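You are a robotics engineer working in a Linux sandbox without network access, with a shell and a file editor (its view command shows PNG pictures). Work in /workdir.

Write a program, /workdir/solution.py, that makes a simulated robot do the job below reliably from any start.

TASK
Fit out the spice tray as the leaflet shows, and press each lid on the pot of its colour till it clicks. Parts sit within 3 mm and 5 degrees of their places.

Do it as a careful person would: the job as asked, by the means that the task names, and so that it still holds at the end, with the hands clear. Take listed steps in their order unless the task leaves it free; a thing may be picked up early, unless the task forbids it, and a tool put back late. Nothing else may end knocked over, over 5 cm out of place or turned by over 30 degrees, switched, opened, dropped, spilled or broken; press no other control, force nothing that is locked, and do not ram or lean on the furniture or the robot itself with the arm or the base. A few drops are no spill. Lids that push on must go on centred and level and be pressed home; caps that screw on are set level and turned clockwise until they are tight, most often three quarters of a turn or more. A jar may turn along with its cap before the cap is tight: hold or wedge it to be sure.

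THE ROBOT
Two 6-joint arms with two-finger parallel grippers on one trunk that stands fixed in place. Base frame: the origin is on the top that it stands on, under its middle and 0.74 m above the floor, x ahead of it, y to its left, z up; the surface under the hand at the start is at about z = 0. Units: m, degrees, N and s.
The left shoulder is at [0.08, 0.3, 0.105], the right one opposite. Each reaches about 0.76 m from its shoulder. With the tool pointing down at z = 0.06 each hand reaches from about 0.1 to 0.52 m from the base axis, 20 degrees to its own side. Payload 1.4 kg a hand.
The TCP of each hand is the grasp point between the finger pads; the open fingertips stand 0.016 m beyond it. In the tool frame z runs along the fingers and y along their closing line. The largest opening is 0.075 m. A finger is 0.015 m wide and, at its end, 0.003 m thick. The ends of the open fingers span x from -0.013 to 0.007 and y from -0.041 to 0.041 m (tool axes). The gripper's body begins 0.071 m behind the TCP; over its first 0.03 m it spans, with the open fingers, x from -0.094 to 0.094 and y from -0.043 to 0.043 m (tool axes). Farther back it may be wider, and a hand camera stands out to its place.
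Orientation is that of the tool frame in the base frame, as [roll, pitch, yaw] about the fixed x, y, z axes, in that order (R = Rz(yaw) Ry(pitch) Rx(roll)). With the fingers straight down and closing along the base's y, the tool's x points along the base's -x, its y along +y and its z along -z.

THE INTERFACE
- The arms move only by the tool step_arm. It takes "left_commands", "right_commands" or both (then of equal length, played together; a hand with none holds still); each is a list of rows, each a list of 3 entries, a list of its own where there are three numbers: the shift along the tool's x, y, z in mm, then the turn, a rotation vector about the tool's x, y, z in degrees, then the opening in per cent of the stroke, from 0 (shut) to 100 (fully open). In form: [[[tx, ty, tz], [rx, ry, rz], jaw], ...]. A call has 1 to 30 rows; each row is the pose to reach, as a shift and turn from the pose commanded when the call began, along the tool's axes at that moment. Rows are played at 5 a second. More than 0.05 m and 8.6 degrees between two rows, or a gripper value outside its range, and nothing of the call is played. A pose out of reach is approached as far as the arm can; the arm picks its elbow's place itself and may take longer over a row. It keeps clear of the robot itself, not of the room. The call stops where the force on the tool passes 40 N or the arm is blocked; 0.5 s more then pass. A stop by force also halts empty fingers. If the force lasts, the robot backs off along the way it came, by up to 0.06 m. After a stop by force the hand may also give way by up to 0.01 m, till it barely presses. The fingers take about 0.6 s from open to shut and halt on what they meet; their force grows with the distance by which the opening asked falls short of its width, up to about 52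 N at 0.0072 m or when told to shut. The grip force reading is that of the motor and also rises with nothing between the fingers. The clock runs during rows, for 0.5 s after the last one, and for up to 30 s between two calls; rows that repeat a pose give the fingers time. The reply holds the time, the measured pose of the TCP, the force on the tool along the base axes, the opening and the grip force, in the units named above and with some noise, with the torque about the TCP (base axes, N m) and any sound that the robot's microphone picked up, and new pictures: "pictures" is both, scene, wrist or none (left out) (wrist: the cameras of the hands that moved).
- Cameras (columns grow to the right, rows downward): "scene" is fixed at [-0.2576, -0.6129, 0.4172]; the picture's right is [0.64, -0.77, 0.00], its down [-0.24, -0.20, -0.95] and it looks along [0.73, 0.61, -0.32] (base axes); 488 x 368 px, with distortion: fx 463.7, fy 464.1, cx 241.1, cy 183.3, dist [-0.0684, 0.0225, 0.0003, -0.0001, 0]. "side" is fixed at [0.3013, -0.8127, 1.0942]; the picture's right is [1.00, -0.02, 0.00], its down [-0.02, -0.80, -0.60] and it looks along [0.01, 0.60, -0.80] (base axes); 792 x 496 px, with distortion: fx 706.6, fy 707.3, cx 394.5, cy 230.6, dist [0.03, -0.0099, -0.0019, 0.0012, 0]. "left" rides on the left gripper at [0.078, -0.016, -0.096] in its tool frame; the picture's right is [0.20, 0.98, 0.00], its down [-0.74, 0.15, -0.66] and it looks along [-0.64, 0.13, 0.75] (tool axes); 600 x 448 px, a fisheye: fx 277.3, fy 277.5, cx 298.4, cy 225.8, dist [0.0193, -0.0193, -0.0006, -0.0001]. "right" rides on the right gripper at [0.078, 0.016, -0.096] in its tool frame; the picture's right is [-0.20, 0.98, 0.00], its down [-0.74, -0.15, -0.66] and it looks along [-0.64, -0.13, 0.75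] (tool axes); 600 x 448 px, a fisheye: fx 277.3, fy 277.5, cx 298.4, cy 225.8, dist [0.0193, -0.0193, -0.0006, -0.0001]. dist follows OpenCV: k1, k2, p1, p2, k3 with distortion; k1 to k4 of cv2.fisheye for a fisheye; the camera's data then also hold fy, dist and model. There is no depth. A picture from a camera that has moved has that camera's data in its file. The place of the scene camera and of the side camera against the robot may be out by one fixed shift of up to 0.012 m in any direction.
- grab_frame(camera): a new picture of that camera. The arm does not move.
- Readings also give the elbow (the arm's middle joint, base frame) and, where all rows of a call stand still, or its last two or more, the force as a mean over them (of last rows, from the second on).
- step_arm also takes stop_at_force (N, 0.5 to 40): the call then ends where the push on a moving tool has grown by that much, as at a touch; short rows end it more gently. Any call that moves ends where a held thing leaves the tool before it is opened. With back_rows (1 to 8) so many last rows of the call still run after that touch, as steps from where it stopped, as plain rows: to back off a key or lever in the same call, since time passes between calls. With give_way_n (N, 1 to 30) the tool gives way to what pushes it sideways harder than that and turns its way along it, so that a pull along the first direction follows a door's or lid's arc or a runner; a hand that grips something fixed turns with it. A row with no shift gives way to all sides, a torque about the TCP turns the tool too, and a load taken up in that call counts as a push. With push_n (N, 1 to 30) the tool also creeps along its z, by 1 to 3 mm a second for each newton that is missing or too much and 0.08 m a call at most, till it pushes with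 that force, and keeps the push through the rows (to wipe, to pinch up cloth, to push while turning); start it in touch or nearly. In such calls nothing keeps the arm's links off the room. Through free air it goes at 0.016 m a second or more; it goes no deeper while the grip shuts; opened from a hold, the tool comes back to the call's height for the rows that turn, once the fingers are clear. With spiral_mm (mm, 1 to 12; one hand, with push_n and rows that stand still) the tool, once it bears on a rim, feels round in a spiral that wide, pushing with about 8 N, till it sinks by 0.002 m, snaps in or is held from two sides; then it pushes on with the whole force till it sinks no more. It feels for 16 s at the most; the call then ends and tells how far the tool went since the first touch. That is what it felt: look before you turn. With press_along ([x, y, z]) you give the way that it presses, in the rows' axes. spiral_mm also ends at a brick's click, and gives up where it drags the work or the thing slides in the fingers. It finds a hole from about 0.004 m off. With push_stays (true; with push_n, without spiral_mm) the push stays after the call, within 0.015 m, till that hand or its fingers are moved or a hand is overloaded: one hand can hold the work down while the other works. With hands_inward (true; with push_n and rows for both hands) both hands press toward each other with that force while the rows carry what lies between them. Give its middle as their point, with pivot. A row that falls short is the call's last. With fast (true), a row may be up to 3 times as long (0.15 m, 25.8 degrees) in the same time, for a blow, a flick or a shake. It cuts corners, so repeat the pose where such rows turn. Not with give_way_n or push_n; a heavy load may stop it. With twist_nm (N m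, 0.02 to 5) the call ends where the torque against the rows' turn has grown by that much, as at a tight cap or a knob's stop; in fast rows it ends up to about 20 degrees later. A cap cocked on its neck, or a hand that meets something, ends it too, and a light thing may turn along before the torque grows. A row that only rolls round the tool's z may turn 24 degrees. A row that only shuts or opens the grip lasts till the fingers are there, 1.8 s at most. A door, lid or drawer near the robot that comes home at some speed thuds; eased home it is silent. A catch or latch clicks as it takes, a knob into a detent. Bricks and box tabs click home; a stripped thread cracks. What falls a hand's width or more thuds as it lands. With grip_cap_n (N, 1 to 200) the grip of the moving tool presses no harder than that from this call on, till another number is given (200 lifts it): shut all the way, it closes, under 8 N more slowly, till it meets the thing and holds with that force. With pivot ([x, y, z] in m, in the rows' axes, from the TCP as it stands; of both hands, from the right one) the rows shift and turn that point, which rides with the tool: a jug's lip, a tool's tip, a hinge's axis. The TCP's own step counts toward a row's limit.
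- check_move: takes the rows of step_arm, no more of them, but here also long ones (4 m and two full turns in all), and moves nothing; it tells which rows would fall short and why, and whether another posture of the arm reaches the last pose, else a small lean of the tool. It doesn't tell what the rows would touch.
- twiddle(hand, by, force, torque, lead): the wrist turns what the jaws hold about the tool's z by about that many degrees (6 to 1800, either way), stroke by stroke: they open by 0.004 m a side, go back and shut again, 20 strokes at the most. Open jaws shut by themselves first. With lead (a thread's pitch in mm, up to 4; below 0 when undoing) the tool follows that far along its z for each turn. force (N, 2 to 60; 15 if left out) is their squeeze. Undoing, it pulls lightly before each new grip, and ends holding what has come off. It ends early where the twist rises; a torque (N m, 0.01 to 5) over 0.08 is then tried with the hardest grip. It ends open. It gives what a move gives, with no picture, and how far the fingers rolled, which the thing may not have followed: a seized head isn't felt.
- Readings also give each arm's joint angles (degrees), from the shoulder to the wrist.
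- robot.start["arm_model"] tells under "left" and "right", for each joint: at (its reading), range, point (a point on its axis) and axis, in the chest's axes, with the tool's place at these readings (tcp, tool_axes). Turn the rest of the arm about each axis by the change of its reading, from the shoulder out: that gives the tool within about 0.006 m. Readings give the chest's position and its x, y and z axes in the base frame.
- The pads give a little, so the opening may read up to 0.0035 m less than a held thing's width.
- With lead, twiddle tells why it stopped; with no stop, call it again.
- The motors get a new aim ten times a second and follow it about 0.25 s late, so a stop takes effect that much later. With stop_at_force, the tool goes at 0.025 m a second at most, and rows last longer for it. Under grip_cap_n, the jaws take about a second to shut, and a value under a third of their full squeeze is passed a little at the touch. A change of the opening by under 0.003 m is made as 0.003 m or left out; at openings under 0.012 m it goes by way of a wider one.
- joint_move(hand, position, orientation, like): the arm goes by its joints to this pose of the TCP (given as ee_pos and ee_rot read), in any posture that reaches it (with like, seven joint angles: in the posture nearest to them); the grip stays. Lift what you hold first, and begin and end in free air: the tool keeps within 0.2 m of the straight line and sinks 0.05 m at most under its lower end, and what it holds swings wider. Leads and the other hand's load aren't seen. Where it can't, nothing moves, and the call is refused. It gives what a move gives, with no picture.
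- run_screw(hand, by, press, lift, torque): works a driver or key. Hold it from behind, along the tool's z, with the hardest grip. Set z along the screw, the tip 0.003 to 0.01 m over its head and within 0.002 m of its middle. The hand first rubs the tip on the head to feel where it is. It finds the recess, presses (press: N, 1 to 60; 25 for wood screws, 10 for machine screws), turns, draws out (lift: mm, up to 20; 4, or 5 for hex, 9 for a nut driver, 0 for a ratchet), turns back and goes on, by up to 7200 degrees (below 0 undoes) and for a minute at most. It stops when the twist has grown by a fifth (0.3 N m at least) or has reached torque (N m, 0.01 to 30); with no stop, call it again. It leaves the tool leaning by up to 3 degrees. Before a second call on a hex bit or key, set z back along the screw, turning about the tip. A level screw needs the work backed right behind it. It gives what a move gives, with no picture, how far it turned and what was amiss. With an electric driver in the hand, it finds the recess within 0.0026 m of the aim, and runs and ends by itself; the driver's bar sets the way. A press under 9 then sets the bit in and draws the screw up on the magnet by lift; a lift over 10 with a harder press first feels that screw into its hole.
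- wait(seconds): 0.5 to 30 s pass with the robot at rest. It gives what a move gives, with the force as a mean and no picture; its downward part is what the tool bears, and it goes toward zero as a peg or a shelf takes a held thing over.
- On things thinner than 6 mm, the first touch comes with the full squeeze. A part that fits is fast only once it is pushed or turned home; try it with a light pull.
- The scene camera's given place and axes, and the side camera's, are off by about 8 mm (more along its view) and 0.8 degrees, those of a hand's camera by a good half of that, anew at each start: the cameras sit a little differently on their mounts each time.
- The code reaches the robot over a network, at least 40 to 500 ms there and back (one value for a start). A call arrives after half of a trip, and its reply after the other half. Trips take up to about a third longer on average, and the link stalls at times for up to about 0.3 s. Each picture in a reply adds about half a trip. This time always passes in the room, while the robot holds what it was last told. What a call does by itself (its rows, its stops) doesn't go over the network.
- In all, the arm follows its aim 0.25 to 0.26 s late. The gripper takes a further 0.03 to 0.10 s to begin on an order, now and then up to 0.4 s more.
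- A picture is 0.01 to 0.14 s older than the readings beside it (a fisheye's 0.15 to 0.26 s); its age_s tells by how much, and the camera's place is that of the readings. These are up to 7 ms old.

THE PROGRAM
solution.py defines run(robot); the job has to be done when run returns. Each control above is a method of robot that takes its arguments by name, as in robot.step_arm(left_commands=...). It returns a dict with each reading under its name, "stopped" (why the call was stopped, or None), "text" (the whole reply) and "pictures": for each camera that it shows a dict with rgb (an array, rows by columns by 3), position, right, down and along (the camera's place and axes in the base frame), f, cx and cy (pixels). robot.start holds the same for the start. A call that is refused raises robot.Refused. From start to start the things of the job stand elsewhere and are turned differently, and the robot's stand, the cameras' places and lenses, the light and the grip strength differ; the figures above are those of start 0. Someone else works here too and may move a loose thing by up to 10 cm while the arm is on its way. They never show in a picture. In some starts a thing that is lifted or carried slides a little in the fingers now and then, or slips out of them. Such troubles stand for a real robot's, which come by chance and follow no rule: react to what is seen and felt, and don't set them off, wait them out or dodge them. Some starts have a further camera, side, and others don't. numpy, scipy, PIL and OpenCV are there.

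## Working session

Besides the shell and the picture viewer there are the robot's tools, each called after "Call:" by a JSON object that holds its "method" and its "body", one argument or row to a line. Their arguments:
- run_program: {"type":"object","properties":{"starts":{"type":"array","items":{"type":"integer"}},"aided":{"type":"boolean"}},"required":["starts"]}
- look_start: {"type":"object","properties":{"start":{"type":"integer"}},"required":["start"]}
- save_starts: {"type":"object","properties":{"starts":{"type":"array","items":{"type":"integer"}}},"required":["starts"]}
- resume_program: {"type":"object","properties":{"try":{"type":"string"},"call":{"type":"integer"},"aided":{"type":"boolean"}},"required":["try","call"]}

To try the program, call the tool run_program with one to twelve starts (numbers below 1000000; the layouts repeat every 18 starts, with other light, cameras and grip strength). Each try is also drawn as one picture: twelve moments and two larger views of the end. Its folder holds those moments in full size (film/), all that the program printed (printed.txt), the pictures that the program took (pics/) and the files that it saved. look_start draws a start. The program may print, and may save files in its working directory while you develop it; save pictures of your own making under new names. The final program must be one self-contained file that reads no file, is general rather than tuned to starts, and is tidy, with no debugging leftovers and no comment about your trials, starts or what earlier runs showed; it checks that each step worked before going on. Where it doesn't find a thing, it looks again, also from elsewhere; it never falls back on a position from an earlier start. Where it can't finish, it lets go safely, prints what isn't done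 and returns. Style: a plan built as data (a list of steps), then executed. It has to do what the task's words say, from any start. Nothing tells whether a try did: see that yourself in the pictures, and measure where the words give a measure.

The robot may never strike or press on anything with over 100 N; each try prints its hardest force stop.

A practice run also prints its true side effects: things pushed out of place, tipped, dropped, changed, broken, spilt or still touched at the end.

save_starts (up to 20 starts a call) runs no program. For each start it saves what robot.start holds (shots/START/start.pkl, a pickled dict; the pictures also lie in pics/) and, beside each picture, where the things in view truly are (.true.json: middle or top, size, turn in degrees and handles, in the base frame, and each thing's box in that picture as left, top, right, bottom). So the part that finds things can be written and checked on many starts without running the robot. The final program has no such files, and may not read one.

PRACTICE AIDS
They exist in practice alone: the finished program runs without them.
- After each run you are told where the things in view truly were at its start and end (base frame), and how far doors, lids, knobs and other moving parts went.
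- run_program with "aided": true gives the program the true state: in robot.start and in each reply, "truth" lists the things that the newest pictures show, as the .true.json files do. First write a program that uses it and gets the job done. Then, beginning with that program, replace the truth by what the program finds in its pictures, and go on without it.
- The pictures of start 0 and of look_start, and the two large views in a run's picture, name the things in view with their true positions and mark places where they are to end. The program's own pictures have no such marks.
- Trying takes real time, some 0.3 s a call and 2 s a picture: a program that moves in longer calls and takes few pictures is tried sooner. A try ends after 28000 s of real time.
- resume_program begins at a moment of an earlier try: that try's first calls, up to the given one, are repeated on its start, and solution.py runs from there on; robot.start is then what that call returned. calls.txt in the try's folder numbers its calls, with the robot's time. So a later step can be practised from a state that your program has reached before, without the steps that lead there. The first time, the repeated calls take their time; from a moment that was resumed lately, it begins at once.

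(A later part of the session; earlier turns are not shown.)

```bash
cd /workdir && cat src/d_search.py src/e_arm.py
```

```text
# ---------------------------------------------------------------- searching for things

# The ways in which each kind of thing may rest: its tilt in degrees, and the height under it.
RESTS = {
    "tray": [(0, 0)],
    "long divider": [(0, BOARD_TOP), (0, BOARD_TOP), (90, 0), (90, BOARD_TOP)],
    "pot": [(0, 0), (0, BOARD_TOP), (30, 0), (30, 0), (90, 0), (90, 0), (90, BOARD_TOP), (180, 0)],
    "lid": [(0, 0), (0, BOARD_TOP), (25, 0), (45, 0), (60, 0), (60, 0), (135, 0), (135, BOARD_TOP)]}
RESTS["short divider"] = RESTS["long divider"]
MAP_STEP = 4 * MM
MAP_POINTS = np.stack(np.meshgrid(np.arange(0.08, 0.66, MAP_STEP), np.arange(-0.58, 0.58, MAP_STEP),
                                  [0.0], indexing="ij"), -1)[:, :, 0]


def unexplained(view, others):
    """1 where a view shows neither the hand nor one of the other things, else 0."""
    mask = view.masks[False].copy()
    for other in others:
        points = carry(inverse(view.pose) @ other.pose, other.corners)
        points = points[unit(points)[:, 2] > 0.3]
        if len(points) and other.kind != "board":
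            view.cover(mask, points)
    return mask


def chart(views, masks, material, height, unseen=0.0):
    """A map of the table: how far the views show a material at a height over each spot."""
    total = seen = 0
    for view, mask in zip(views, masks):
        points = carry(inverse(view.pose), MAP_POINTS + height * Z)
        weight = sample(mask, view.project(points)) / norm(points) ** 2
        total += weight * sample(view.likeness[material], view.project(points))
        seen += weight
    return (total + 3 * unseen) / (seen + 3)


def likely_spots(views, masks, thing):
    """The spots of the table where the views show patches of a thing's colours and size."""
    spots, size, height = [], thing.radius / MAP_STEP, 30 * MM
    for material, count in [(thing.colour, 5)] + [("wood", 3)] * (thing.kind == "pot"):
        share = chart(views, masks, material, height)
        contrast = cv2.GaussianBlur(share, (0, 0), size / 3) - cv2.GaussianBlur(share, (0, 0), size)
        for _ in range(count):
            for spot in spots + [view.arm.chain.base + 40 * MM * X for view in views]:
                contrast[norm((MAP_POINTS - spot)[..., :2]) < (45 if spot[2] else 55) * MM] = 0
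            if contrast.max() > 0.01:
                spots.append(MAP_POINTS[np.unravel_index(contrast.argmax(), share.shape)] + height * Z)
    return spots


def coverage(views, masks, thing, poses, spot):
    """For each material and pose: how much of it is in view, and how much of that looks right."""
    seen, right = np.zeros((2, len(MATERIALS), len(poses)))
    for view, mask in zip(views, masks):
        local = (inverse(view.pose) @ poses).astype(np.float32)
        for material, points, normals in thing.skin:
            points = carry(local, points.astype(np.float32))
            facing = -dot(normals.astype(np.float32) @ np.swapaxes(local[:, :3, :3], 1, 2), points)
            pixels = view.project(points)
            area = (np.maximum(facing, 0) / norm(points) ** 3 * sample(mask, pixels)
                    * norm(spot - origin(view.pose)))
            seen[MATERIALS.index(material)] += area.sum(1)
            right[MATERIALS.index(material)] += dot(area, sample(view.likeness[material], pixels))
    return seen, right


def best_rests(views, masks, thing, spot):
    """The poses near a spot that agree best with the views, by a narrowing random search."""
    def poses_of(states):
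        x, y, yaw, tilt, level = states.T
        poses = shift(np.c_[x, y, 0 * x]) @ turn(Z, yaw) @ turn(X, tilt) @ shift(-thing.middle)
        return thing.rested(poses, level)

    random = np.random.default_rng(0)
    rests = np.array(RESTS[thing.kind]) * [DEG, 1]
    count, reach = 100, 0.3 * thing.radius
    spread = np.array([reach, reach, 0.5, 12 * DEG, 2 * MM]) * np.ones((len(rests), 1, 5))
    spread[abs(np.sin(2 * rests[:, 0])) < 0.01, :, 3] = 0
    states = np.concatenate([random.normal(spot[:2], reach, (len(rests), count, 2)),
                             random.uniform(-np.pi, np.pi, (len(rests), count, 1)),
                             rests[:, None].repeat(count, 1)], -1)
    for narrowing in (0.6, 0.4, 0.25, 0.15, 0.1, 0.06, 0.04, 0):
        seen, right = coverage(views, masks, thing, poses_of(states.reshape(-1, 5)), spot)
        scores = (right - 0.4 * seen).sum(0).reshape(states.shape[:2])
        scores /= 0.6 * seen.sum(0).max() + 1e-9
        leading = np.argsort(-scores.max(1))[:max(3, round(narrowing * 12))]
        leading = leading[scores.max(1)[leading] >= scores.max() - narrowing / 2 - 0.08]
        best = np.argsort(-scores[leading], 1)[:, :5, None]
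        states, spread = np.take_along_axis(states[leading], best, 1), spread[leading]
        states = np.concatenate([states, random.normal(states.repeat(14, 1), narrowing * spread)], 1)
    return poses_of(states[:, 0])[scores[leading].max(1) > 0.05]


def merit_of(views, masks, thing, pose, others):
    """How well a pose bears up, from 0 to about 1: by its edges, colours and surroundings."""
    centre = origin(pose @ shift(thing.middle))
    seen, right = (sums[:, 0] for sums in coverage(views, masks, thing, pose[None], centre))
    paint, least = MATERIALS.index(thing.colour), 0.1 * thing.radius ** 2
    colours = right.sum() / (seen.sum() + 5 * least) * right[paint] / (seen[paint] + 5 * least)
    supports, weights, spills = [], [], []
    for view, mask in zip(views, masks):
        middle = origin(inverse(view.pose) @ shift(centre))
        ring = unit(np.cross(middle, Tube.circle(1, 0.2))) * thing.radius
        weights.append(sample(mask, view.project(middle + 0.6 * ring)).mean() / norm(middle) + 1e-9)
        spills.append(sample(view.likeness[thing.colour] * mask, view.project(middle + 1.3 * ring)).mean())
        supports.append(fit([view], thing, pose, (2, 2, 2, 1, 1, 1), others, (3, 2))[1])
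    return np.sqrt(colours) * np.average(np.array(supports) * (1 - np.array(spills)) ** 2, 0, weights)


def search(views, thing, others, near=None):
    """Find a thing in views, anywhere or near a given spot: its likeliest pose and its merit."""
    masks = [unexplained(view, others) for view in views]
    results = [(None, 0.0)]
    for spot in likely_spots(views, masks, thing) if near is None else [near]:
        ring = spot + thing.radius / 2 * Tube.circle(1, 1)
        worth = np.array([sample(mask, view.project(carry(inverse(view.pose), ring))).mean()
                          / norm(spot - origin(view.pose)) for view, mask in zip(views, masks)])
        chosen = [i for i in np.argsort(-worth) if worth[i] > max(1, 0.4 * worth.max())
                  and views[i].arm is views[worth.argmax()].arm][:3]
        close, clear = [views[i] for i in chosen], [masks[i] for i in chosen]
        for pose in best_rests(close, clear, thing, spot) if chosen else ():
            tilting = 6 if abs(np.sin(2 * tilt_of(pose))) > 0.1 else 1
            pose, _ = fit(close, thing, pose, (3, 3, 2, tilting, tilting, 3), others, (4, 3, 3))
            results.append((pose, merit_of(close, clear, thing, pose, others)))
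        if max(merit for _, merit in results) > SURE:
            break
    search.all = sorted(results, key=lambda result: -result[1])
    return max(results, key=lambda result: result[1])


SURE = 0.55


def find_leaflet(views):
    """The leaflet on its stand, found by its lower border against the table."""
    leaflet = make_leaflet()
    foot, side = np.linspace(-200, 200, 21), np.linspace(10, 90, 5)
    x, y, yaw = grid(np.arange(0.42, 0.68, 0.005), np.arange(-0.25, 0.25, 0.01), [-4, 0, 4])
    poses = shift(np.c_[x, y, 0 * x]) @ turn(Z, (90 + yaw) * DEG) @ turn(X, 30 * DEG)
    score = 0
    for inward in (1, -1):
        border = np.r_[np.c_[foot, 0 * foot, 0 * foot + 7 * inward],
                       np.c_[0 * side + 210 - 9 * inward, 0 * side, side],
                       np.c_[0 * side - 210 + 9 * inward, 0 * side, side]] * MM
        for view in views:
            pixels = view.project(carry(inverse(view.pose) @ poses, border))
            score += inward * sample((view.likeness["paper"] - 0.5) * view.masks[False], pixels).sum(1)
    leaflet.pose = poses[score.argmax()]
    return leaflet


def find_board(views, depth, others):
    """The board of the given depth (mm) on the side of the arm that took the views."""
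    board = make_board(depth)
    masks = [unexplained(view, others) for view in views]
    evidence = chart(views, masks, "board", BOARD_TOP, 0.6) - 0.6
    span = np.arange(-50, 51) * MAP_STEP
    patch = np.stack(grid(span, span, [BOARD_TOP / 2]), -1)
    options = []
    for yaw in np.arange(-21, 22, 3) * DEG:
        gaps = board.distance(carry(turn(Z, -yaw), patch)).reshape(len(span), -1)
        score = cv2.filter2D(evidence, -1, 2.0 * (gaps < 0) - (gaps < 16 * MM), borderType=cv2.BORDER_REPLICATE)
        score[MAP_POINTS[..., 1] * views[0].arm.outward < 0] = -np.inf
        spot = MAP_POINTS[np.unravel_index(score.argmax(), score.shape)]
        options.append((score.max(), shift(spot) @ turn(Z, yaw)))
    pose = max(options, key=lambda option: option[0])[1]
    board.pose, _ = fit(views, board, pose, (4, 4, 1, 0.3, 0.3, 2), others, (8, 5, 4))
    return board


# ---------------------------------------------------------------- the hand

STROKE = 75 * MM
GREY_PATCH = np.s_[425:445, 270:330]

# The outline of each finger of the left hand as its camera sees it, in mm: from the outer
# root over the tip to the inner root, with y counted outward from the pad.
FINGER_OUTLINES = np.array([
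    [(7.35, 24.07, -60.41), (7.6, 23.94, -55.18), (7.66, 7.04, -14.6), (5.21, 2.93, 16.05),
     (4.83, 0.05, 16.0), (-10.44, -0.22, 10.68), (-55.9, 2.58, -42.1)],
    [(4.32, 24.41, -66.62), (8.08, 20.67, -50.45), (8.15, 5.38, -14.4), (5.17, 2.95, 16.02),
     (4.71, 0.08, 15.94), (-7.07, -0.3, 14.74), (-48.18, 1.82, -32.06)]]) * MM


def at_fingers(points, width):
    """Points of one finger, or of each, put on both fingers of an opened hand."""
    return (points + Y * width / 2) * np.array([[[1, -1, 1]], [[1, 1, 1]]])


def along(corners, count=6):
    """Points on the lines from each corner to the next."""
    return np.concatenate(np.linspace(corners[:-1], corners[1:], count))


def hand_screens(side, width, held):
    """Groups of points in the tool's frame that span what the hand hides from its camera."""
    front = np.array([(7, 0, -60), (8, 25, -60), (8, 24, -54), (8, 7, -15), (7, 0, -15)]) * MM
    tip = np.array([(8, 0, -15), (8, 7, -15), (5, 3, 16), (5, 0, 16), (8, 0, -15)]) * MM
    flare = np.array([(5, 0, 16), (-7, 0, 16), (-56, 0, -40), (-90, 0, -50), (-90, 38, -50),
                      (7, 0, -60), (7, 0, -15)]) * MM
    body = np.array([(8, -56, -58), (8, 56, -58), (8, 56, -130), (8, -56, -130), (8, -56, -58),
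                     (-95, -62, -55), (-95, 62, -55)]) * MM
    parts = (front, tip) if held else (front, tip, flare)
    return [along(body)] + [points for part in parts for points in at_fingers(along(part), width)]


def hand_points(side, width):
    """Points on the outside of the hand, in the tool's frame."""
    ridges = [[(5, 0, 16), (7, 0, -15), (7, 0, -58)], [(5, 3, 16), (8, 7, -15), (8, 24, -55)],
              [(5, 0, 16), (-6, 0, 16), (-20, 0, -2), (-40, 0, -21), (-90, 0, -45)],
              [(5, 3, 16), (-6, 3, 16), (-20, 8, -2), (-40, 18, -21), (-90, 40, -45)]]
    fingers = np.concatenate([along(np.array(ridge) * MM, 4) for ridge in ridges])
    body = np.stack(grid((-95, -44, 8), np.linspace(-62, 62, 5), (-60,)), -1)
    camera = np.array([(x, y + (16 if side == "right" else -16), z) for y in (-16, 0, 16)
                       for x, z in ((66, -100), (87, -88), (103, -110))])
    wrist = np.concatenate([36 * Tube.circle(1, 1) + (-44, 0, z) for z in (-120, -190)])
    return np.concatenate([*at_fingers(np.unique(fingers, axis=0), width),
                           body * MM, camera * MM, wrist * MM])


# ---------------------------------------------------------------- the arms

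class Arm:
    """One arm.  Its poses are true ones: readings corrected by the offsets of its joints."""

    def __init__(self, robot, side):
        self.robot, self.side, self.reply = robot, side, robot.start
        self.chain = Chain(robot.start, side)
        self.outward = np.sign(self.chain.base[1])
        self.offsets = np.zeros(6)
        self.opening = STROKE
        self.aim = self.read_pose
        self.load, self.grip = None, None
        picture = robot.start["pictures"][side]
        axes = np.array([picture[name] for name in ("right", "down", "along")]).T
        self.mount = inverse(self.read_pose) @ frame(axes, picture["position"])
        grey = picture["rgb"][GREY_PATCH].mean((0, 1))
        self.balance = 80 / np.median(picture["rgb"][:200, 100:500].max(2)) * grey.mean() / grey

    def read(self, name):
        return np.array(self.reply[f"{self.side}_{name}"])

    @property
    def read_pose(self):
        axes = Rotation.from_euler("xyz", self.read("ee_rot"), degrees=True).as_matrix()
        return frame(axes, self.read("ee_pos"))

    @property
    def joints(self):
        return self.chain.solve(self.read_pose)

    @property
    def pose(self):
        return self.chain.forward(self.joints + self.offsets)

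    @property
    def target(self):
        """The pose to which the tool is drawn."""
        return self.chain.forward(self.chain.solve(self.aim) + self.offsets)

    @property
    def width(self):
        return float(self.read("gripper_width"))

    def margin(self, poses):
        """How far the joints are from their ends at these poses; below 0 out of reach."""
        return self.chain.margin(self.chain.solve(poses) - self.offsets)

    def stance(self, bearing, radius, height, lean, roll=0):
        """A pose round the arm's base, pointing down and outward; angles in degrees."""
        return (shift(self.chain.base) @ turn(Z, self.outward * bearing * DEG)
                @ shift([radius, 0, height]) @ turn(Y, -lean * DEG)
                @ turn(Z, self.outward * roll * DEG) @ FINGERS_DOWN)

    def gaze(self, spot, lean, roll, distance):
        """A pose from which the camera looks at a spot over the fingers, leaning as it must."""
        bearing = heading(spot - self.chain.base) * self.outward / DEG
        leans = sorted(range(-40, 60, 3), key=lambda angle: abs(angle - lean))
        poses = np.array([self.stance(bearing, 0, 0, angle, roll) for angle in leans])
        sight = origin(poses @ self.mount @ shift(distance * unit(np.array([0, -0.33, 1]))))
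        poses = shift(spot - sight) @ poses
        return poses[np.minimum(self.margin(poses), 4 * DEG).argmax()]

    def play(self, poses, opening=None, gain=1.0, **options):
        """Make one call that leads the tool through the poses.

        The gain is the share of the present miss that is made up for.  It is 0 while the hand
        bears on something: the soft arm then presses as a spring that is drawn to the poses.
        """
        if opening is not None:
            self.opening = opening
        aims = self.chain.forward(self.chain.solve(np.array(poses)) - self.offsets)
        jaw = float(np.clip(100 * self.opening / STROKE, 0, 100))
        steps = [to_step(pose) for pose in inverse(blend(self.aim, self.read_pose, gain)) @ aims]
        options[f"{self.side}_commands"] = [
            [(step[:3] / MM).tolist(), (step[3:] / DEG).tolist(), jaw] for step in steps]
        self.reply = self.robot.step_arm(**options)
        self.aim = self.read_pose if self.reply["stopped"] else aims[-1]

    def follow(self, route, opening=None, look=False, gain=1.0, pace=1.0):
        """Follow a close-set row of poses; with look, return the view from the last."""
        steps = np.array([to_step(step) for step in inverse(route[:-1]) @ route[1:]])
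        rows = np.r_[0, np.cumsum(np.maximum(norm(steps[:, :3]) / ROW_SHIFT,
                                             norm(steps[:, 3:]) / ROW_TURN))] / pace
        marks = np.linspace(0, rows[-1], int(rows[-1]) + 2)[1:]
        poses = [blend(route[int(i)], route[min(int(i) + 1, len(steps))], i % 1)
                 for i in np.interp(marks, rows, np.arange(len(route)))]
        while len(poses) > 28:
            self.play(poses[:26], opening, gain)
            self.expect_free_way()
            poses, gain = poses[26:], 0
        options = {"pictures": "wrist"} if look else {}
        self.play(poses + poses[-1:] * (2 if look else 1), opening, gain, **options)
        self.expect_free_way()
        return View(self, self.reply["pictures"][self.side]) if look else None

    def expect_free_way(self):
        if self.reply["stopped"]:
            raise Setback(f"the {self.side} arm was stopped: {self.reply['stopped']}")

    def go(self, *poses, opening=None, look=False, gain=1.0, pace=1.0):
        """Move straight from pose to pose."""
        route = np.array([blend(self.target, self.pose, gain), *poses])
        return self.follow(route, opening, look, gain, pace)

    def error_to(self, pose):
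        """The largest distance by which points round the fingertips miss a pose."""
        points = 40 * MM * np.r_[np.eye(3), -np.eye(3)]
        return norm(carry(pose, points) - carry(self.pose, points)).max()

    def settle(self, pose, tolerance):
        """Move straight to a pose, and make up for what friction holds back."""
        self.go(pose)
        for _ in range(3):
            if norm(origin(self.pose) - origin(pose)) > tolerance:
                self.play([pose], gain=0.7)

    def squeeze(self, opening):
        self.play([self.target] * 2, opening, gain=0)

    def outline(self, poses, width):
        """Points on the hand and on the motor of the wrist, for each pose of the tool."""
        rim = rotate(turn(self.chain.axes[4], np.arange(6) * np.pi / 3), 34 * MM * self.chain.axes[1])
        motor = self.chain.wrist + 105 * MM * self.chain.axes[4] + rim
        return np.concatenate([carry(poses, hand_points(self.side, width)),
                               carry(self.chain.link(self.chain.solve(poses), 4), motor)], -2)


ROW_SHIFT = 35 * MM
ROW_TURN = 7.5 * DEG
```

```bash
cd /workdir && cat src/f_calibration.py src/g_planning.py
```

```text
# ---------------------------------------------------------------- calibration

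def calibrate_camera(arm, picture):
    """Find where the camera truly sits on the hand, from the open fingers in its picture."""
    view = View(arm, picture)
    outlines = FINGER_OUTLINES if arm.outward > 0 else FINGER_OUTLINES[::-1]
    points, tangents = [], []
    for sign, corners in zip((1, -1), at_fingers(outlines, view.width)):
        for a, b, count in zip(corners, corners[1:], (6, 18, 12, 2, 5, 22)):
            points += list(np.linspace(a, b, count + 2)[1:-1])
            tangents += [sign * unit(b - a)] * count
    points, tangents = np.array(points), np.array(tangents)

    grey = np.median(view.image[GREY_PATCH])
    bright = view.image.mean(2)
    dull = np.exp(-(np.ptp(view.image, axis=2) / (3 + 0.1 * bright)) ** 2)
    dark = (dull * np.clip(3 - bright / grey, 0, 1)).astype(np.float32)
    _, across = pixel_normals(view, inverse(arm.mount), points, tangents)
    shifts = np.stack(grid(*[np.arange(-17.5, 17.6, 1.25) * MM] * 3), -1)
    pixels = view.project(carry(inverse(arm.mount) @ shift(shifts), points))
    scores = (sample(dark, pixels - 2.5 * across) - sample(dark, pixels + 2.5 * across)).mean(1)
    tool, support = fit_edges([view], lambda *_: (points, tangents, None),
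                              view.tool @ shift(shifts[scores.argmax()]), view.pose,
                              [5 * MM] * 3 + [0.4 * DEG] * 3, (3, 3, 2, 2, 1.5, 1.5))
    if support > 0.4:
        arm.mount = inverse(tool) @ view.pose
    return support > 0.4


def calibrate_joints(arms, sightings):
    """Find the joints' offsets from sightings of the level tray; return the tray's pose.

    A sighting is a view and the tray's pose in the frame of its camera.
    """
    def tray_pose(values):
        return shift([*values[:2], 0]) @ turn(Z, values[2])

    def misfit(values):
        for arm, offsets in zip(arms, values[3:].reshape(-1, 6)):
            arm.offsets = offsets
        errors = np.array([to_step(inverse(tray_pose(values)) @ view.pose @ seen)
                           for view, seen in sightings]) / np.repeat([0.8 * MM, 0.3 * DEG], 3)
        return np.r_[errors.ravel() / (1 + errors.ravel() ** 2 / 9) ** 0.25, values[3:] / (1.5 * DEG)]

    first = sightings[0][0].pose @ sightings[0][1]
    guess = np.r_[origin(first)[:2], heading(first[:3, 0]), np.zeros(6 * len(arms))]
    values = least_squares(misfit, guess).x
    misfit(values)
    return tray_pose(values)


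# ---------------------------------------------------------------- planning grasps and ways

PINCH = np.array([-1, 0, 10]) * MM      # the point between the pads that is put on a thing
HOVER = 35 * MM
SLANT = 22 * MM                         # how much lower a divider's far end goes in than its near end

# The ways to hold each kind of thing: the width between the pads, the place along and up the
# thing (all mm), the largest tilt of the hand against it (degrees) and a cost.
HOLDS = {
    "pot": [(44, 0, 36.5, 20, 0), (44, 0, 38.5, 50, 0.5), (44, 0, 30, 180, 2)],
    "lid": [(14, 0, 17.5, 20, 0), (14, 0, 19.5, 40, 0.5), (44, 0, 7, 180, 6)],
    "long divider": [(4, -12, 20, 40, 0)],
    "short divider": [(4, -24, 21, 40, 0)]}


@dataclass
class Grasp:
    arm: Arm
    width: float            # of the thing between the pads
    hold: np.ndarray        # the tool's pose in the thing's frame
    pose: np.ndarray        # the thing's pose, turned so that the hold lies as planned
    direct: bool            # whether the thing can go straight to its place
    cost: float


def gaps_to(things, points):
    """The least distance of each set of points from the things, up to 30 mm."""
    gaps = np.full(points.shape[:-1], 30 * MM)
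    for thing in things:
        near = norm(points - thing.centre) < thing.radius + 30 * MM
        if near.any():
            local = carry(inverse(thing.pose), points[near])
            if thing.kind == "tray":
                distance = np.min([solid.distance(local) for solid in thing.solids], 0)
            else:
                distance = thing.distance(local)
            gaps[near] = np.minimum(gaps[near], distance)
    return np.minimum(gaps, points[..., 2]).min(-1)


def excess(value, limit, scale):
    return (np.maximum(value - limit, 0) / scale) ** 2


def reach_cost(arm, poses, way):
    """The cost of poses and of backing off from them by a shift; infinite out of reach."""
    margin = np.minimum(arm.margin(poses), arm.margin(shift(way) @ poses))
    cost = (excess(-margin, -12 * DEG, 6 * DEG) + (arm.chain.solve(poses)[..., 5] / 2) ** 2
            + (tilt_of(poses @ FINGERS_DOWN) / (45 * DEG)) ** 2)
    return np.where((margin > 3 * DEG) & (tilt_of(poses @ FINGERS_DOWN) < 62 * DEG), cost, np.inf)


def room_cost(arm, poses, way, width, close, others):
    """The cost of crowding other things at poses and on the way back from them.

    The hand is meant to come close to some things; it only must not touch those.
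    """
    points = arm.outline(poses, width)
    points = np.concatenate([points + share * way[..., None, :] for share in (0, 0.4, 1)], -2)
    gaps = gaps_to(others, points)
    beyond = 0
    for board in (thing for thing in others if thing.kind == "board"):
        outside = points[..., 1] * np.sign(board.centre[1]) - abs(board.centre[1]) - 0.245
        beyond += 10 * np.any((outside > 0) & (points[..., 2] < 0.1), -1)
    cost = excess(-gaps, -14 * MM, 6 * MM) + beyond
    return np.where((gaps > 2 * MM) & (gaps_to(close, points) > 1 * MM), cost, np.inf)


def best_poses(arm, poses, way, width, close, others, cost=0):
    """For each row of a table of tool poses: the cost of its best pose, and which that is."""
    way = way + 0 * origin(poses)
    cost = cost + reach_cost(arm, poses, way)
    total, rows = np.full(cost.shape, np.inf), np.arange(len(cost))[:, None]
    for batch in np.array_split(np.argsort(cost, 1), max(1, cost.shape[1] // 8), 1):
        due = np.zeros(cost.shape, bool)
        due[rows, batch] = cost[rows, batch] < total.min(1, keepdims=True)
        if due.any():
            total[due] = cost[due] + room_cost(arm, poses[due], way[due], width, close, others)
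    return total.min(1), total.argmin(1)


def spins(thing, count):
    """The turns about its own axis that leave a thing as it is."""
    count = count if thing.round else 2
    return turn(Z, np.arange(count) * 2 * np.pi / count)


def nearest_spin(thing, pose, like):
    """Of the poses that look like the given one, the one turned most like another."""
    options = pose @ spins(thing, 720)
    return options[np.argmax(options[:, :3, 0] @ like[:3, 0] + options[:, :3, 1] @ like[:3, 1])]


def open_width(width):
    """How far the fingers open to take a thing of a width, and how far to let it go."""
    return width + 16 * MM, max(width + 5 * MM, 16 * MM)


def best_puts(arm, thing, holds, width, goals, close, others):
    """For each hold: the cost of setting a thing down at the best of the goals, and that goal."""
    poses, costs = goals
    if not thing.round:
        slanted = poses @ shift(HOVER * Z) @ turn(Y, SLANT / thing.radius / 2)
        costs = costs + reach_cost(arm, slanted @ holds[:, None], 0 * Z)
    cost, choice = best_poses(arm, poses @ holds[:, None], HOVER * Z, open_width(width)[1],
                              close, others, costs)
    return cost, poses[choice]


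def best_grasp(arms, thing, goals, close, others, direct):
    """The best way to take a thing so that it can be set down at one of the goals, or None."""
    options, turned = [], thing.pose @ spins(thing, 36)
    for arm in arms:
        for width, x, z, limit, cost in HOLDS[thing.kind][:2 if direct else None]:
            tilts = np.arange(-limit, limit + 1, 10 if thing.round else 5) * DEG
            holds = shift([x * MM, 0, z * MM]) @ turn(Y, tilts) @ FINGERS_DOWN @ shift(-PINCH)
            poses = turned @ holds[:, None]
            costs, spin = best_poses(arm, poses, -HOVER * poses[..., :3, 2], open_width(width * MM)[0],
                                     [thing], close + others)
            costs += cost + direct * (tilts / (25 * DEG)) ** 2
            able = np.isfinite(costs)
            if able.any():
                costs[able] += best_puts(arm, thing, holds[able], width * MM, goals, close, others)[0]
                best = costs.argmin()
                options.append(Grasp(arm, width * MM, holds[best], turned[spin[best]], direct,
                                     costs[best]))
    return min((grasp for grasp in options if grasp.cost < np.inf), key=lambda grasp: grasp.cost,
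               default=None)


def resting_goals(arms, thing, others):
    """Poses in which a thing may be set aside on a free, flat spot, and their costs.

    Spots that both arms reach well come first.  A thing that cannot be stood up in one go
    is laid down so that the next grasp can do it.
    """
    boards = [other for other in others if other.kind == "board"]
    spots = np.stack(grid(np.arange(0.16, 0.42, 0.015), np.arange(-0.42, 0.42, 0.015), [0.0]), -1)
    patches = spots[:, None] + thing.radius * 1.2 * np.r_[Tube.circle(1, 0.4), [0 * Z]]
    on_board = np.array([gaps_to(boards, patch[:, None] + 10 * MM * Z) < 0 for patch in patches])
    levels = BOARD_TOP * on_board.all(1)
    room = gaps_to([other for other in others if other.kind != "board"],
                   patches + (levels[:, None, None] + 25 * MM) * Z)
    radii = np.array([norm(spots - arm.chain.base) for arm in arms])
    costs = (excess(radii.max(0), 0.3, 0.15) + excess(-radii.min(0), -0.25, 0.05)
             + excess(-room, -25 * MM, 10 * MM))
    costs[(on_board.any(1) != on_board.all(1)) | (room < 4 * MM)] = np.inf
    poses, prices = [], []
    for _ in range(4):
        best = costs.argmin()
        for tilt, price in RELEASES[thing.kind]:
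            for sign in {1, 1 - 2 * (tilt > 0)}:
                turns = turn(Z, np.arange(18) * 20 * DEG) @ turn(Y, sign * tilt * DEG)
                options = thing.rested(shift(spots[best]) @ turns @ shift(-thing.middle), levels[best])
                homeward = unit(arms[radii[:, best].argmin()].chain.base - spots[best])
                poses.append(options)
                prices.append(costs[best] + price + (tilt >= 90) * 8 * (1 - options[:, :3, 2] @ homeward))
        costs[norm(spots - spots[best]) < 0.07] = np.inf
    return np.concatenate(poses), np.concatenate(prices)


# The tilts (degrees) at which each kind of thing may be let go, and their costs.
RELEASES = {"pot": [(0, 0), (12, 1), (24, 4), (90, 25)],
            "lid": [(0, 0), (15, 0.7), (30, 2.5), (45, 6), (60, 12)],
            "long divider": [(0, 0)], "short divider": [(0, 0)]}
SAFE_HEIGHT = 80 * MM


def route_to(arm, pose, opening, others):
    """A way to a pose on which the shoulder lifts the hand and its load over everything."""
    joints = np.linspace(arm.joints + arm.offsets, arm.chain.solve(pose), 21)
    if norm(origin(pose) - origin(arm.pose)) < 20 * MM and np.ptp(joints, axis=0).max() < 15 * DEG:
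        return np.array([arm.pose, pose])
    lifts = np.arange(0, 42, 3) * DEG
    raised = joints[:, None] - lifts[:, None] * np.eye(6)[1]
    poses = arm.chain.forward(raised)
    points = arm.outline(poses, max(opening, arm.width))
    if arm.load:
        points = np.concatenate([points, carry(poses @ arm.grip, arm.load.corners)], -2)
    slack = np.minimum(gaps_to(others, points) - 15 * MM, points[..., 2].min(-1) - SAFE_HEIGHT)
    slack[arm.chain.margin(raised - arm.offsets) < np.minimum(
        arm.chain.margin(joints - arm.offsets), 2 * DEG)[:, None] - 1e-6] = -1
    lift = lifts[np.minimum(slack, 0).argmax(1)]
    lift = np.max(lift - 1.5 * DEG * abs(np.arange(21) - np.arange(21)[:, None]), 1)
    joints = np.r_[joints[:1], joints - lift[:, None] * np.eye(6)[1], joints[-1:]]
    return arm.chain.forward(joints)
```

```bash
cd /workdir && cat src/h_bench.py src/i_skills.py src/j_plan.py
```

```text
# ---------------------------------------------------------------- knowing where things are

# Stances of an arm (bearing, radius, height, lean, roll): out of the way, and to look round.
PARKING = (25, 0.22, 0.2, 20)
OUTLOOKS = ((25, 0.22, 0.17, 10, -95), (-5, 0.17, 0.17, 8), (0, 0.29, 0.2, 15),
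            (-45, 0.25, 0.19, 12))
# Ways to look at a spot from three sides (lean, roll, distance).
GAZES = ((15, 60, 0.26), (35, 0, 0.22), (15, -60, 0.26))
WIDE_SPANS = (30, 20, 10, 6, 4, 3, 2, 2)
PLAUSIBLE = 0.3


class Bench:
    """The arms, and what is known of the things before them."""

    def __init__(self, robot, parts):
        self.robot, self.tray, self.parts = robot, make_tray(), parts
        self.arms = [Arm(robot, side) for side in ("left", "right")]
        self.fixtures = [make_post(0 * Z, 600)] + [make_post(arm.chain.base, 140) for arm in self.arms]

    def known(self, *excepted):
        return [thing for thing in self.fixtures + [self.tray] + self.parts
                if thing.pose is not None and thing not in excepted]

    def contents(self, *excepted):
        """The tray and the parts in it."""
        return [thing for thing in self.known(*excepted) if thing is self.tray or thing.placed]

    def nearest_arm(self, spot):
        return min(self.arms, key=lambda arm: norm(spot - arm.chain.base))

    def park(self, arm):
        pose = arm.stance(*PARKING)
        if arm.error_to(pose) > 40 * MM:
            arm.follow(route_to(arm, pose, arm.opening, self.known(arm.load)))

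    def travel(self, arm, pose, opening=None, look=True):
        """Bring an arm to a pose over the top of everything, with the other one parked."""
        for other in self.arms:
            if other is not arm:
                self.park(other)
        route = route_to(arm, pose, max(opening or 0, arm.width), self.known(arm.load))
        return arm.follow(route, opening, look)

    def look_round(self, arm):
        return [self.travel(arm, arm.stance(*outlook), 0) for outlook in OUTLOOKS]

    def look_at(self, arm, spot, gazes=GAZES):
        return [self.travel(arm, arm.gaze(spot, *gaze), 0) for gaze in gazes]

    def sight_tray(self, arm):
        """Look round and at the tray; return the views and the sightings of the tray in them."""
        views = self.look_round(arm)
        guess, merit = search(views[-1:], self.tray, self.fixtures)
        if merit < PLAUSIBLE:
            guess, merit = search(views, self.tray, self.fixtures)
        if guess is None:
            raise Setback("the tray is not in sight")
        guess = nearest_spin(self.tray, guess, turn(Z, -45 * DEG))
        views += self.look_at(arm, origin(guess) + TRAY_TOP / 2 * Z)
        fits = [(view, *fit([view], self.tray, guess, (15, 15, 10, 2, 2, 3), (), WIDE_SPANS))
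                for view in views[-4:]]
        sightings = [(view, inverse(view.pose) @ pose) for view, pose, support in fits if support > 0.5]
        if len(sightings) < 2:
            raise Setback("the tray is not clearly seen")
        return views, sightings

    def survey(self):
        """Calibrate the cameras and the arms, and find everything."""
        for arm in self.arms:
            calibrate_camera(arm, self.robot.start["pictures"][arm.side])
        views, sightings = (left + right for left, right in zip(*map(self.sight_tray, self.arms[::-1])))
        self.tray.pose = calibrate_joints(self.arms, sightings)
        self.fixtures.append(find_leaflet(views))
        for part in sorted(self.parts, key=lambda part: (part.colour == "black", not part.round)):
            part.pose, part.merit = search(views, part, self.known(part))
        self.fixtures += [find_board([view for view in views if view.arm is arm], depth, self.known())
                          for arm, depth in zip(self.arms, (280, 200))]

    def confirm(self, thing, view):
        """Refine a resting thing's pose in a close view; tell whether it is still there."""
        others = self.known(thing)
        tilting = 1 if abs(np.sin(2 * tilt_of(thing.pose))) < 0.15 else 5
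        pose, support = fit([view], thing, thing.pose, (5, 5, 2, tilting, tilting, 4), others,
                            (14, 10, 6, 4, 3, 2, 2))
        merit = merit_of([view], [view.masks[False]], thing, pose, others)
        note("confirm", thing, view, pose, support, merit)
        if merit > PLAUSIBLE:
            thing.pose, thing.merit = pose, merit
        return merit > PLAUSIBLE

    def confirm_tray(self, view):
        """Refine the tray's pose, and with it those of the parts in it."""
        if view.arm.load:
            view.arm.load.pose = view.tool @ view.arm.grip
        level = shift(origin(self.tray.pose) * [1, 1, 0]) @ turn(Z, heading(self.tray.pose[:3, 0]))
        pose, support = fit([view], self.tray, level, (5, 5, 2, 0.6, 0.6, 2), self.known(self.tray),
                            (14, 10, 6, 4, 3, 2, 2))
        note("tray", self.tray, view, pose, support)
        if support > 0.45:
            motion = pose @ inverse(self.tray.pose)
            for thing in self.contents():
                thing.pose = motion @ thing.pose
        return support > 0.45

    def confirm_load(self, view):
        """Refine how the held part lies between the pads."""
        arm, part = view.arm, view.arm.load
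        pose, support = fit([view], part, view.tool @ between_pads(part, arm.grip),
                            (3, 0.15, 3, 0.1, 5, 0.1), self.contents(part), (10, 6, 4, 3, 2, 2), view.tool)
        note("load", part, view, pose, support)
        arm.grip, part.pose = inverse(view.tool) @ pose, pose
        return support > 0.3


def between_pads(part, grip):
    """A part's pose in the tool's frame, centred and squared as the flat pads hold it."""
    up = unit(grip[:3, 2] * [1, 0, 1])
    across = Y * np.sign(grip[1, 1]) if not part.round else unit(grip[:3, 1] - up * dot(up, grip[:3, 1]))
    axes = np.stack([np.cross(across, up), across, up], -1)
    middle = origin(grip @ shift(part.middle)) * [1, 0, 1]
    return frame(axes, middle) @ shift(-part.middle)


def note(*details):
    pass


# ---------------------------------------------------------------- moving parts

DIRECT_COST = 12
GRIP_FORCE = 200


def lift(arm, height=HOVER, look=True):
    """Raise the hand straight up, or else back it off along its fingers."""
    pose = shift(height * Z) @ arm.pose
    if arm.margin(pose) < 0:
        pose = arm.pose @ shift(-height * Z)
    return arm.go(pose, look=look)


def take(bench, part, grasp):
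    """Pick a part up, steering by the camera."""
    arm, pose = grasp.arm, grasp.pose
    view = bench.travel(arm, pose @ grasp.hold @ shift(-HOVER * Z), open_width(grasp.width)[0])
    for height in (15 * MM, 0):
        if not bench.confirm(part, view):
            part.merit = 0
            raise Setback(f"the {part.name} is not where it was")
        pose = nearest_spin(part, part.pose, pose)
        if height:
            view = arm.go(pose @ grasp.hold @ shift(-height * Z), look=True)
    arm.settle(pose @ grasp.hold, 1.5 * MM)
    grip = between_pads(part, inverse(arm.pose) @ pose)
    arm.squeeze(0)
    LOG("grasp miss", md(to_step(grip @ grasp.hold)), "width", arm.width, arm.read("grip_force"))
    arm.load, arm.grip = part, grip
    part.placed = False
    if not bench.confirm_load(lift(arm)):
        raise Setback(f"the {part.name} is not in the hand")
    return arm


def release(arm, width):
    arm.squeeze(open_width(width)[1])
    arm.load.pose = arm.pose @ arm.grip
    arm.load = None


def surroundings(bench, part):
    """The things that the hand has to come close to in the tray, and all the others."""
    close = [bench.tray] + [other for other in bench.parts if other.placed and not other.round]
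    return close, bench.known(part, *close)


def goals_of(bench, step):
    poses = bench.tray.pose @ step.place @ spins(step.part, 36)
    return poses, np.zeros(len(poses))


def fetch(bench, step):
    """Get a part into a hand that can bring it to its place; stand it elsewhere first if need be."""
    part = step.part
    for _ in range(3):
        close, others = surroundings(bench, part)
        grasp = best_grasp(bench.arms, part, goals_of(bench, step), close, others, True)
        LOG("plan", part.name, grasp and (grasp.arm.side, round(grasp.cost, 1)))
        if grasp and grasp.cost < DIRECT_COST:
            return take(bench, part, grasp), grasp.width
        goals = resting_goals(bench.arms, part, close + others)
        grasp = best_grasp(bench.arms, part, goals, [], close + others, False)
        if not grasp:
            break
        arm = take(bench, part, grasp)
        goal = best_puts(arm, part, inverse(arm.grip)[None], grasp.width, goals, [], close + others)[1][0]
        bench.confirm_load(bench.travel(arm, shift(HOVER * Z) @ goal @ inverse(arm.grip)))
        arm.go(goal @ inverse(arm.grip))
        release(arm, grasp.width)
        view = arm.go(arm.pose @ shift(-HOVER * Z), opening=60 * MM, look=True)
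        part.pose, part.merit = search([view], part, bench.known(part), part.centre)
    raise Setback(f"the {part.name} cannot be grasped")


def bring(bench, step):
    """Fetch a part and hold it over its place; return the arm, the width held and the place."""
    arm, width = fetch(bench, step)
    goal = best_puts(arm, step.part, inverse(arm.grip)[None], width, goals_of(bench, step),
                     *surroundings(bench, step.part))[1][0]
    place = inverse(bench.tray.pose) @ goal
    view = bench.travel(arm, shift((HOVER + 5 * MM) * Z) @ goal @ inverse(arm.grip))
    measure(bench, view, place)
    return arm, width, place


def measure(bench, view, place):
    """The pose of the held part against its place, from one view of both."""
    if not bench.confirm_tray(view):
        raise Setback("the tray is not where it was")
    if not bench.confirm_load(view):
        raise Setback(f"the {view.arm.load.name} has slipped")
    miss = inverse(bench.tray.pose @ place) @ view.arm.load.pose
    LOG("measure", md(to_step(miss)), "F", view.arm.read("contact_force"))
    return miss


# ---------------------------------------------------------------- dividers

CREEP = 0.03
RIM = TRAY_TOP - TRAY_FLOOR


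def slot(bench, step, arm, width, place):
    """Slide a divider's far end into its groove, swing the near end into its own, push it down."""
    part = step.part
    half = part.corners[:, 0].max()
    ends = np.array([-half * X, half * X])

    def slanted(ahead, far, near, sway=0.0, swing=0.0):
        """The tool's pose with the lower corners so far over the rim (all in mm)."""
        corner = shift(half * X + RIM * Z + np.array([ahead, sway, far]) * MM)
        angles = np.arcsin(np.array([-swing, near - far]) * MM / (2 * half))
        return (goal @ corner @ turn(Z, angles[0]) @ turn(Y, angles[1]) @ shift(-half * X)
                @ inverse(grip))

    def corners(view):
        result = (carry(measure(bench, view, place), ends) - ends - RIM * Z) / MM
        LOG("CORNERS near", result[0], "far", result[1])
        return result

    goal, grip = bench.tray.pose @ place, arm.grip
    corners(arm.go(slanted(-9, 4, 26), slanted(-9, -6, 16), look=True, pace=0.3))
    goal, grip = bench.tray.pose @ place, arm.grip
    near, far = corners(arm.go(slanted(2, -6, 16), look=True, gain=0.7, pace=2 * CREEP))
    for reach in (10, 10, 16, 16):
        if far[0] > -2.5:
            break
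        sway = -np.sign(far[1]) * reach
        near, far = corners(arm.go(slanted(2, -6, 16, sway), slanted(2, -6, 16), look=True, gain=0, pace=CREEP))
    near, far = corners(arm.go(slanted(5, -6, 3), look=True, gain=0, pace=0.3))
    near, far = corners(arm.go(slanted(4, -8, -7), look=True, gain=0, pace=2 * CREEP))
    for reach in (10, 10, 16, 16):
        if near[2] < -2.5:
            break
        swing = -np.sign(near[1]) * reach
        near, far = corners(arm.go(slanted(4, -8, -7, 0, swing), slanted(4, -8, -7), look=True, gain=0, pace=CREEP))
    near, far = corners(arm.go(slanted(0, -14, -14), look=True, gain=0, pace=0.1))
    near, far = corners(arm.go(slanted(0, -30, -30), look=True, gain=0, pace=0.1))
    near, far = corners(arm.go(slanted(0, -45, -45), look=True, gain=0, pace=0.1))
    arm.go(slanted(0, -30, -30), gain=0)
    release(arm, width)
    part.pose, part.placed = bench.tray.pose @ place, True
    view = arm.go(slanted(0, 15, 15), look=True, gain=0)
    bench.confirm_tray(view)
    bench.confirm(part, view)
    LOG("SEATED", md(to_step(inverse(bench.tray.pose @ place) @ part.pose)))


# ---------------------------------------------------------------- the job

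@dataclass
class Step:
    part: Thing
    place: np.ndarray       # the part's pose in the tray's frame


def make_plan():
    """The steps of the leaflet, in its order."""
    cells = {colour: shift([x * CELL_PITCH, y * CELL_PITCH, TRAY_FLOOR])
             for colour, y, x in zip(COLOURS, *grid((0.5, -0.5), (1, 0, -1)))}
    plan = [Step(make_divider("long divider"), shift(TRAY_FLOOR * Z))]
    plan += [Step(make_divider("short divider"),
                  shift([x * CELL_PITCH, 0, TRAY_FLOOR]) @ turn(Z, 90 * DEG)) for x in (0.5, -0.5)]
    plan += [Step(make_pot(colour), cell) for colour, cell in cells.items()]
    plan += [Step(make_lid(colour), cell @ shift((POT_HEIGHT - PLUG_DEPTH) * Z))
             for colour, cell in cells.items()]
    return plan
```

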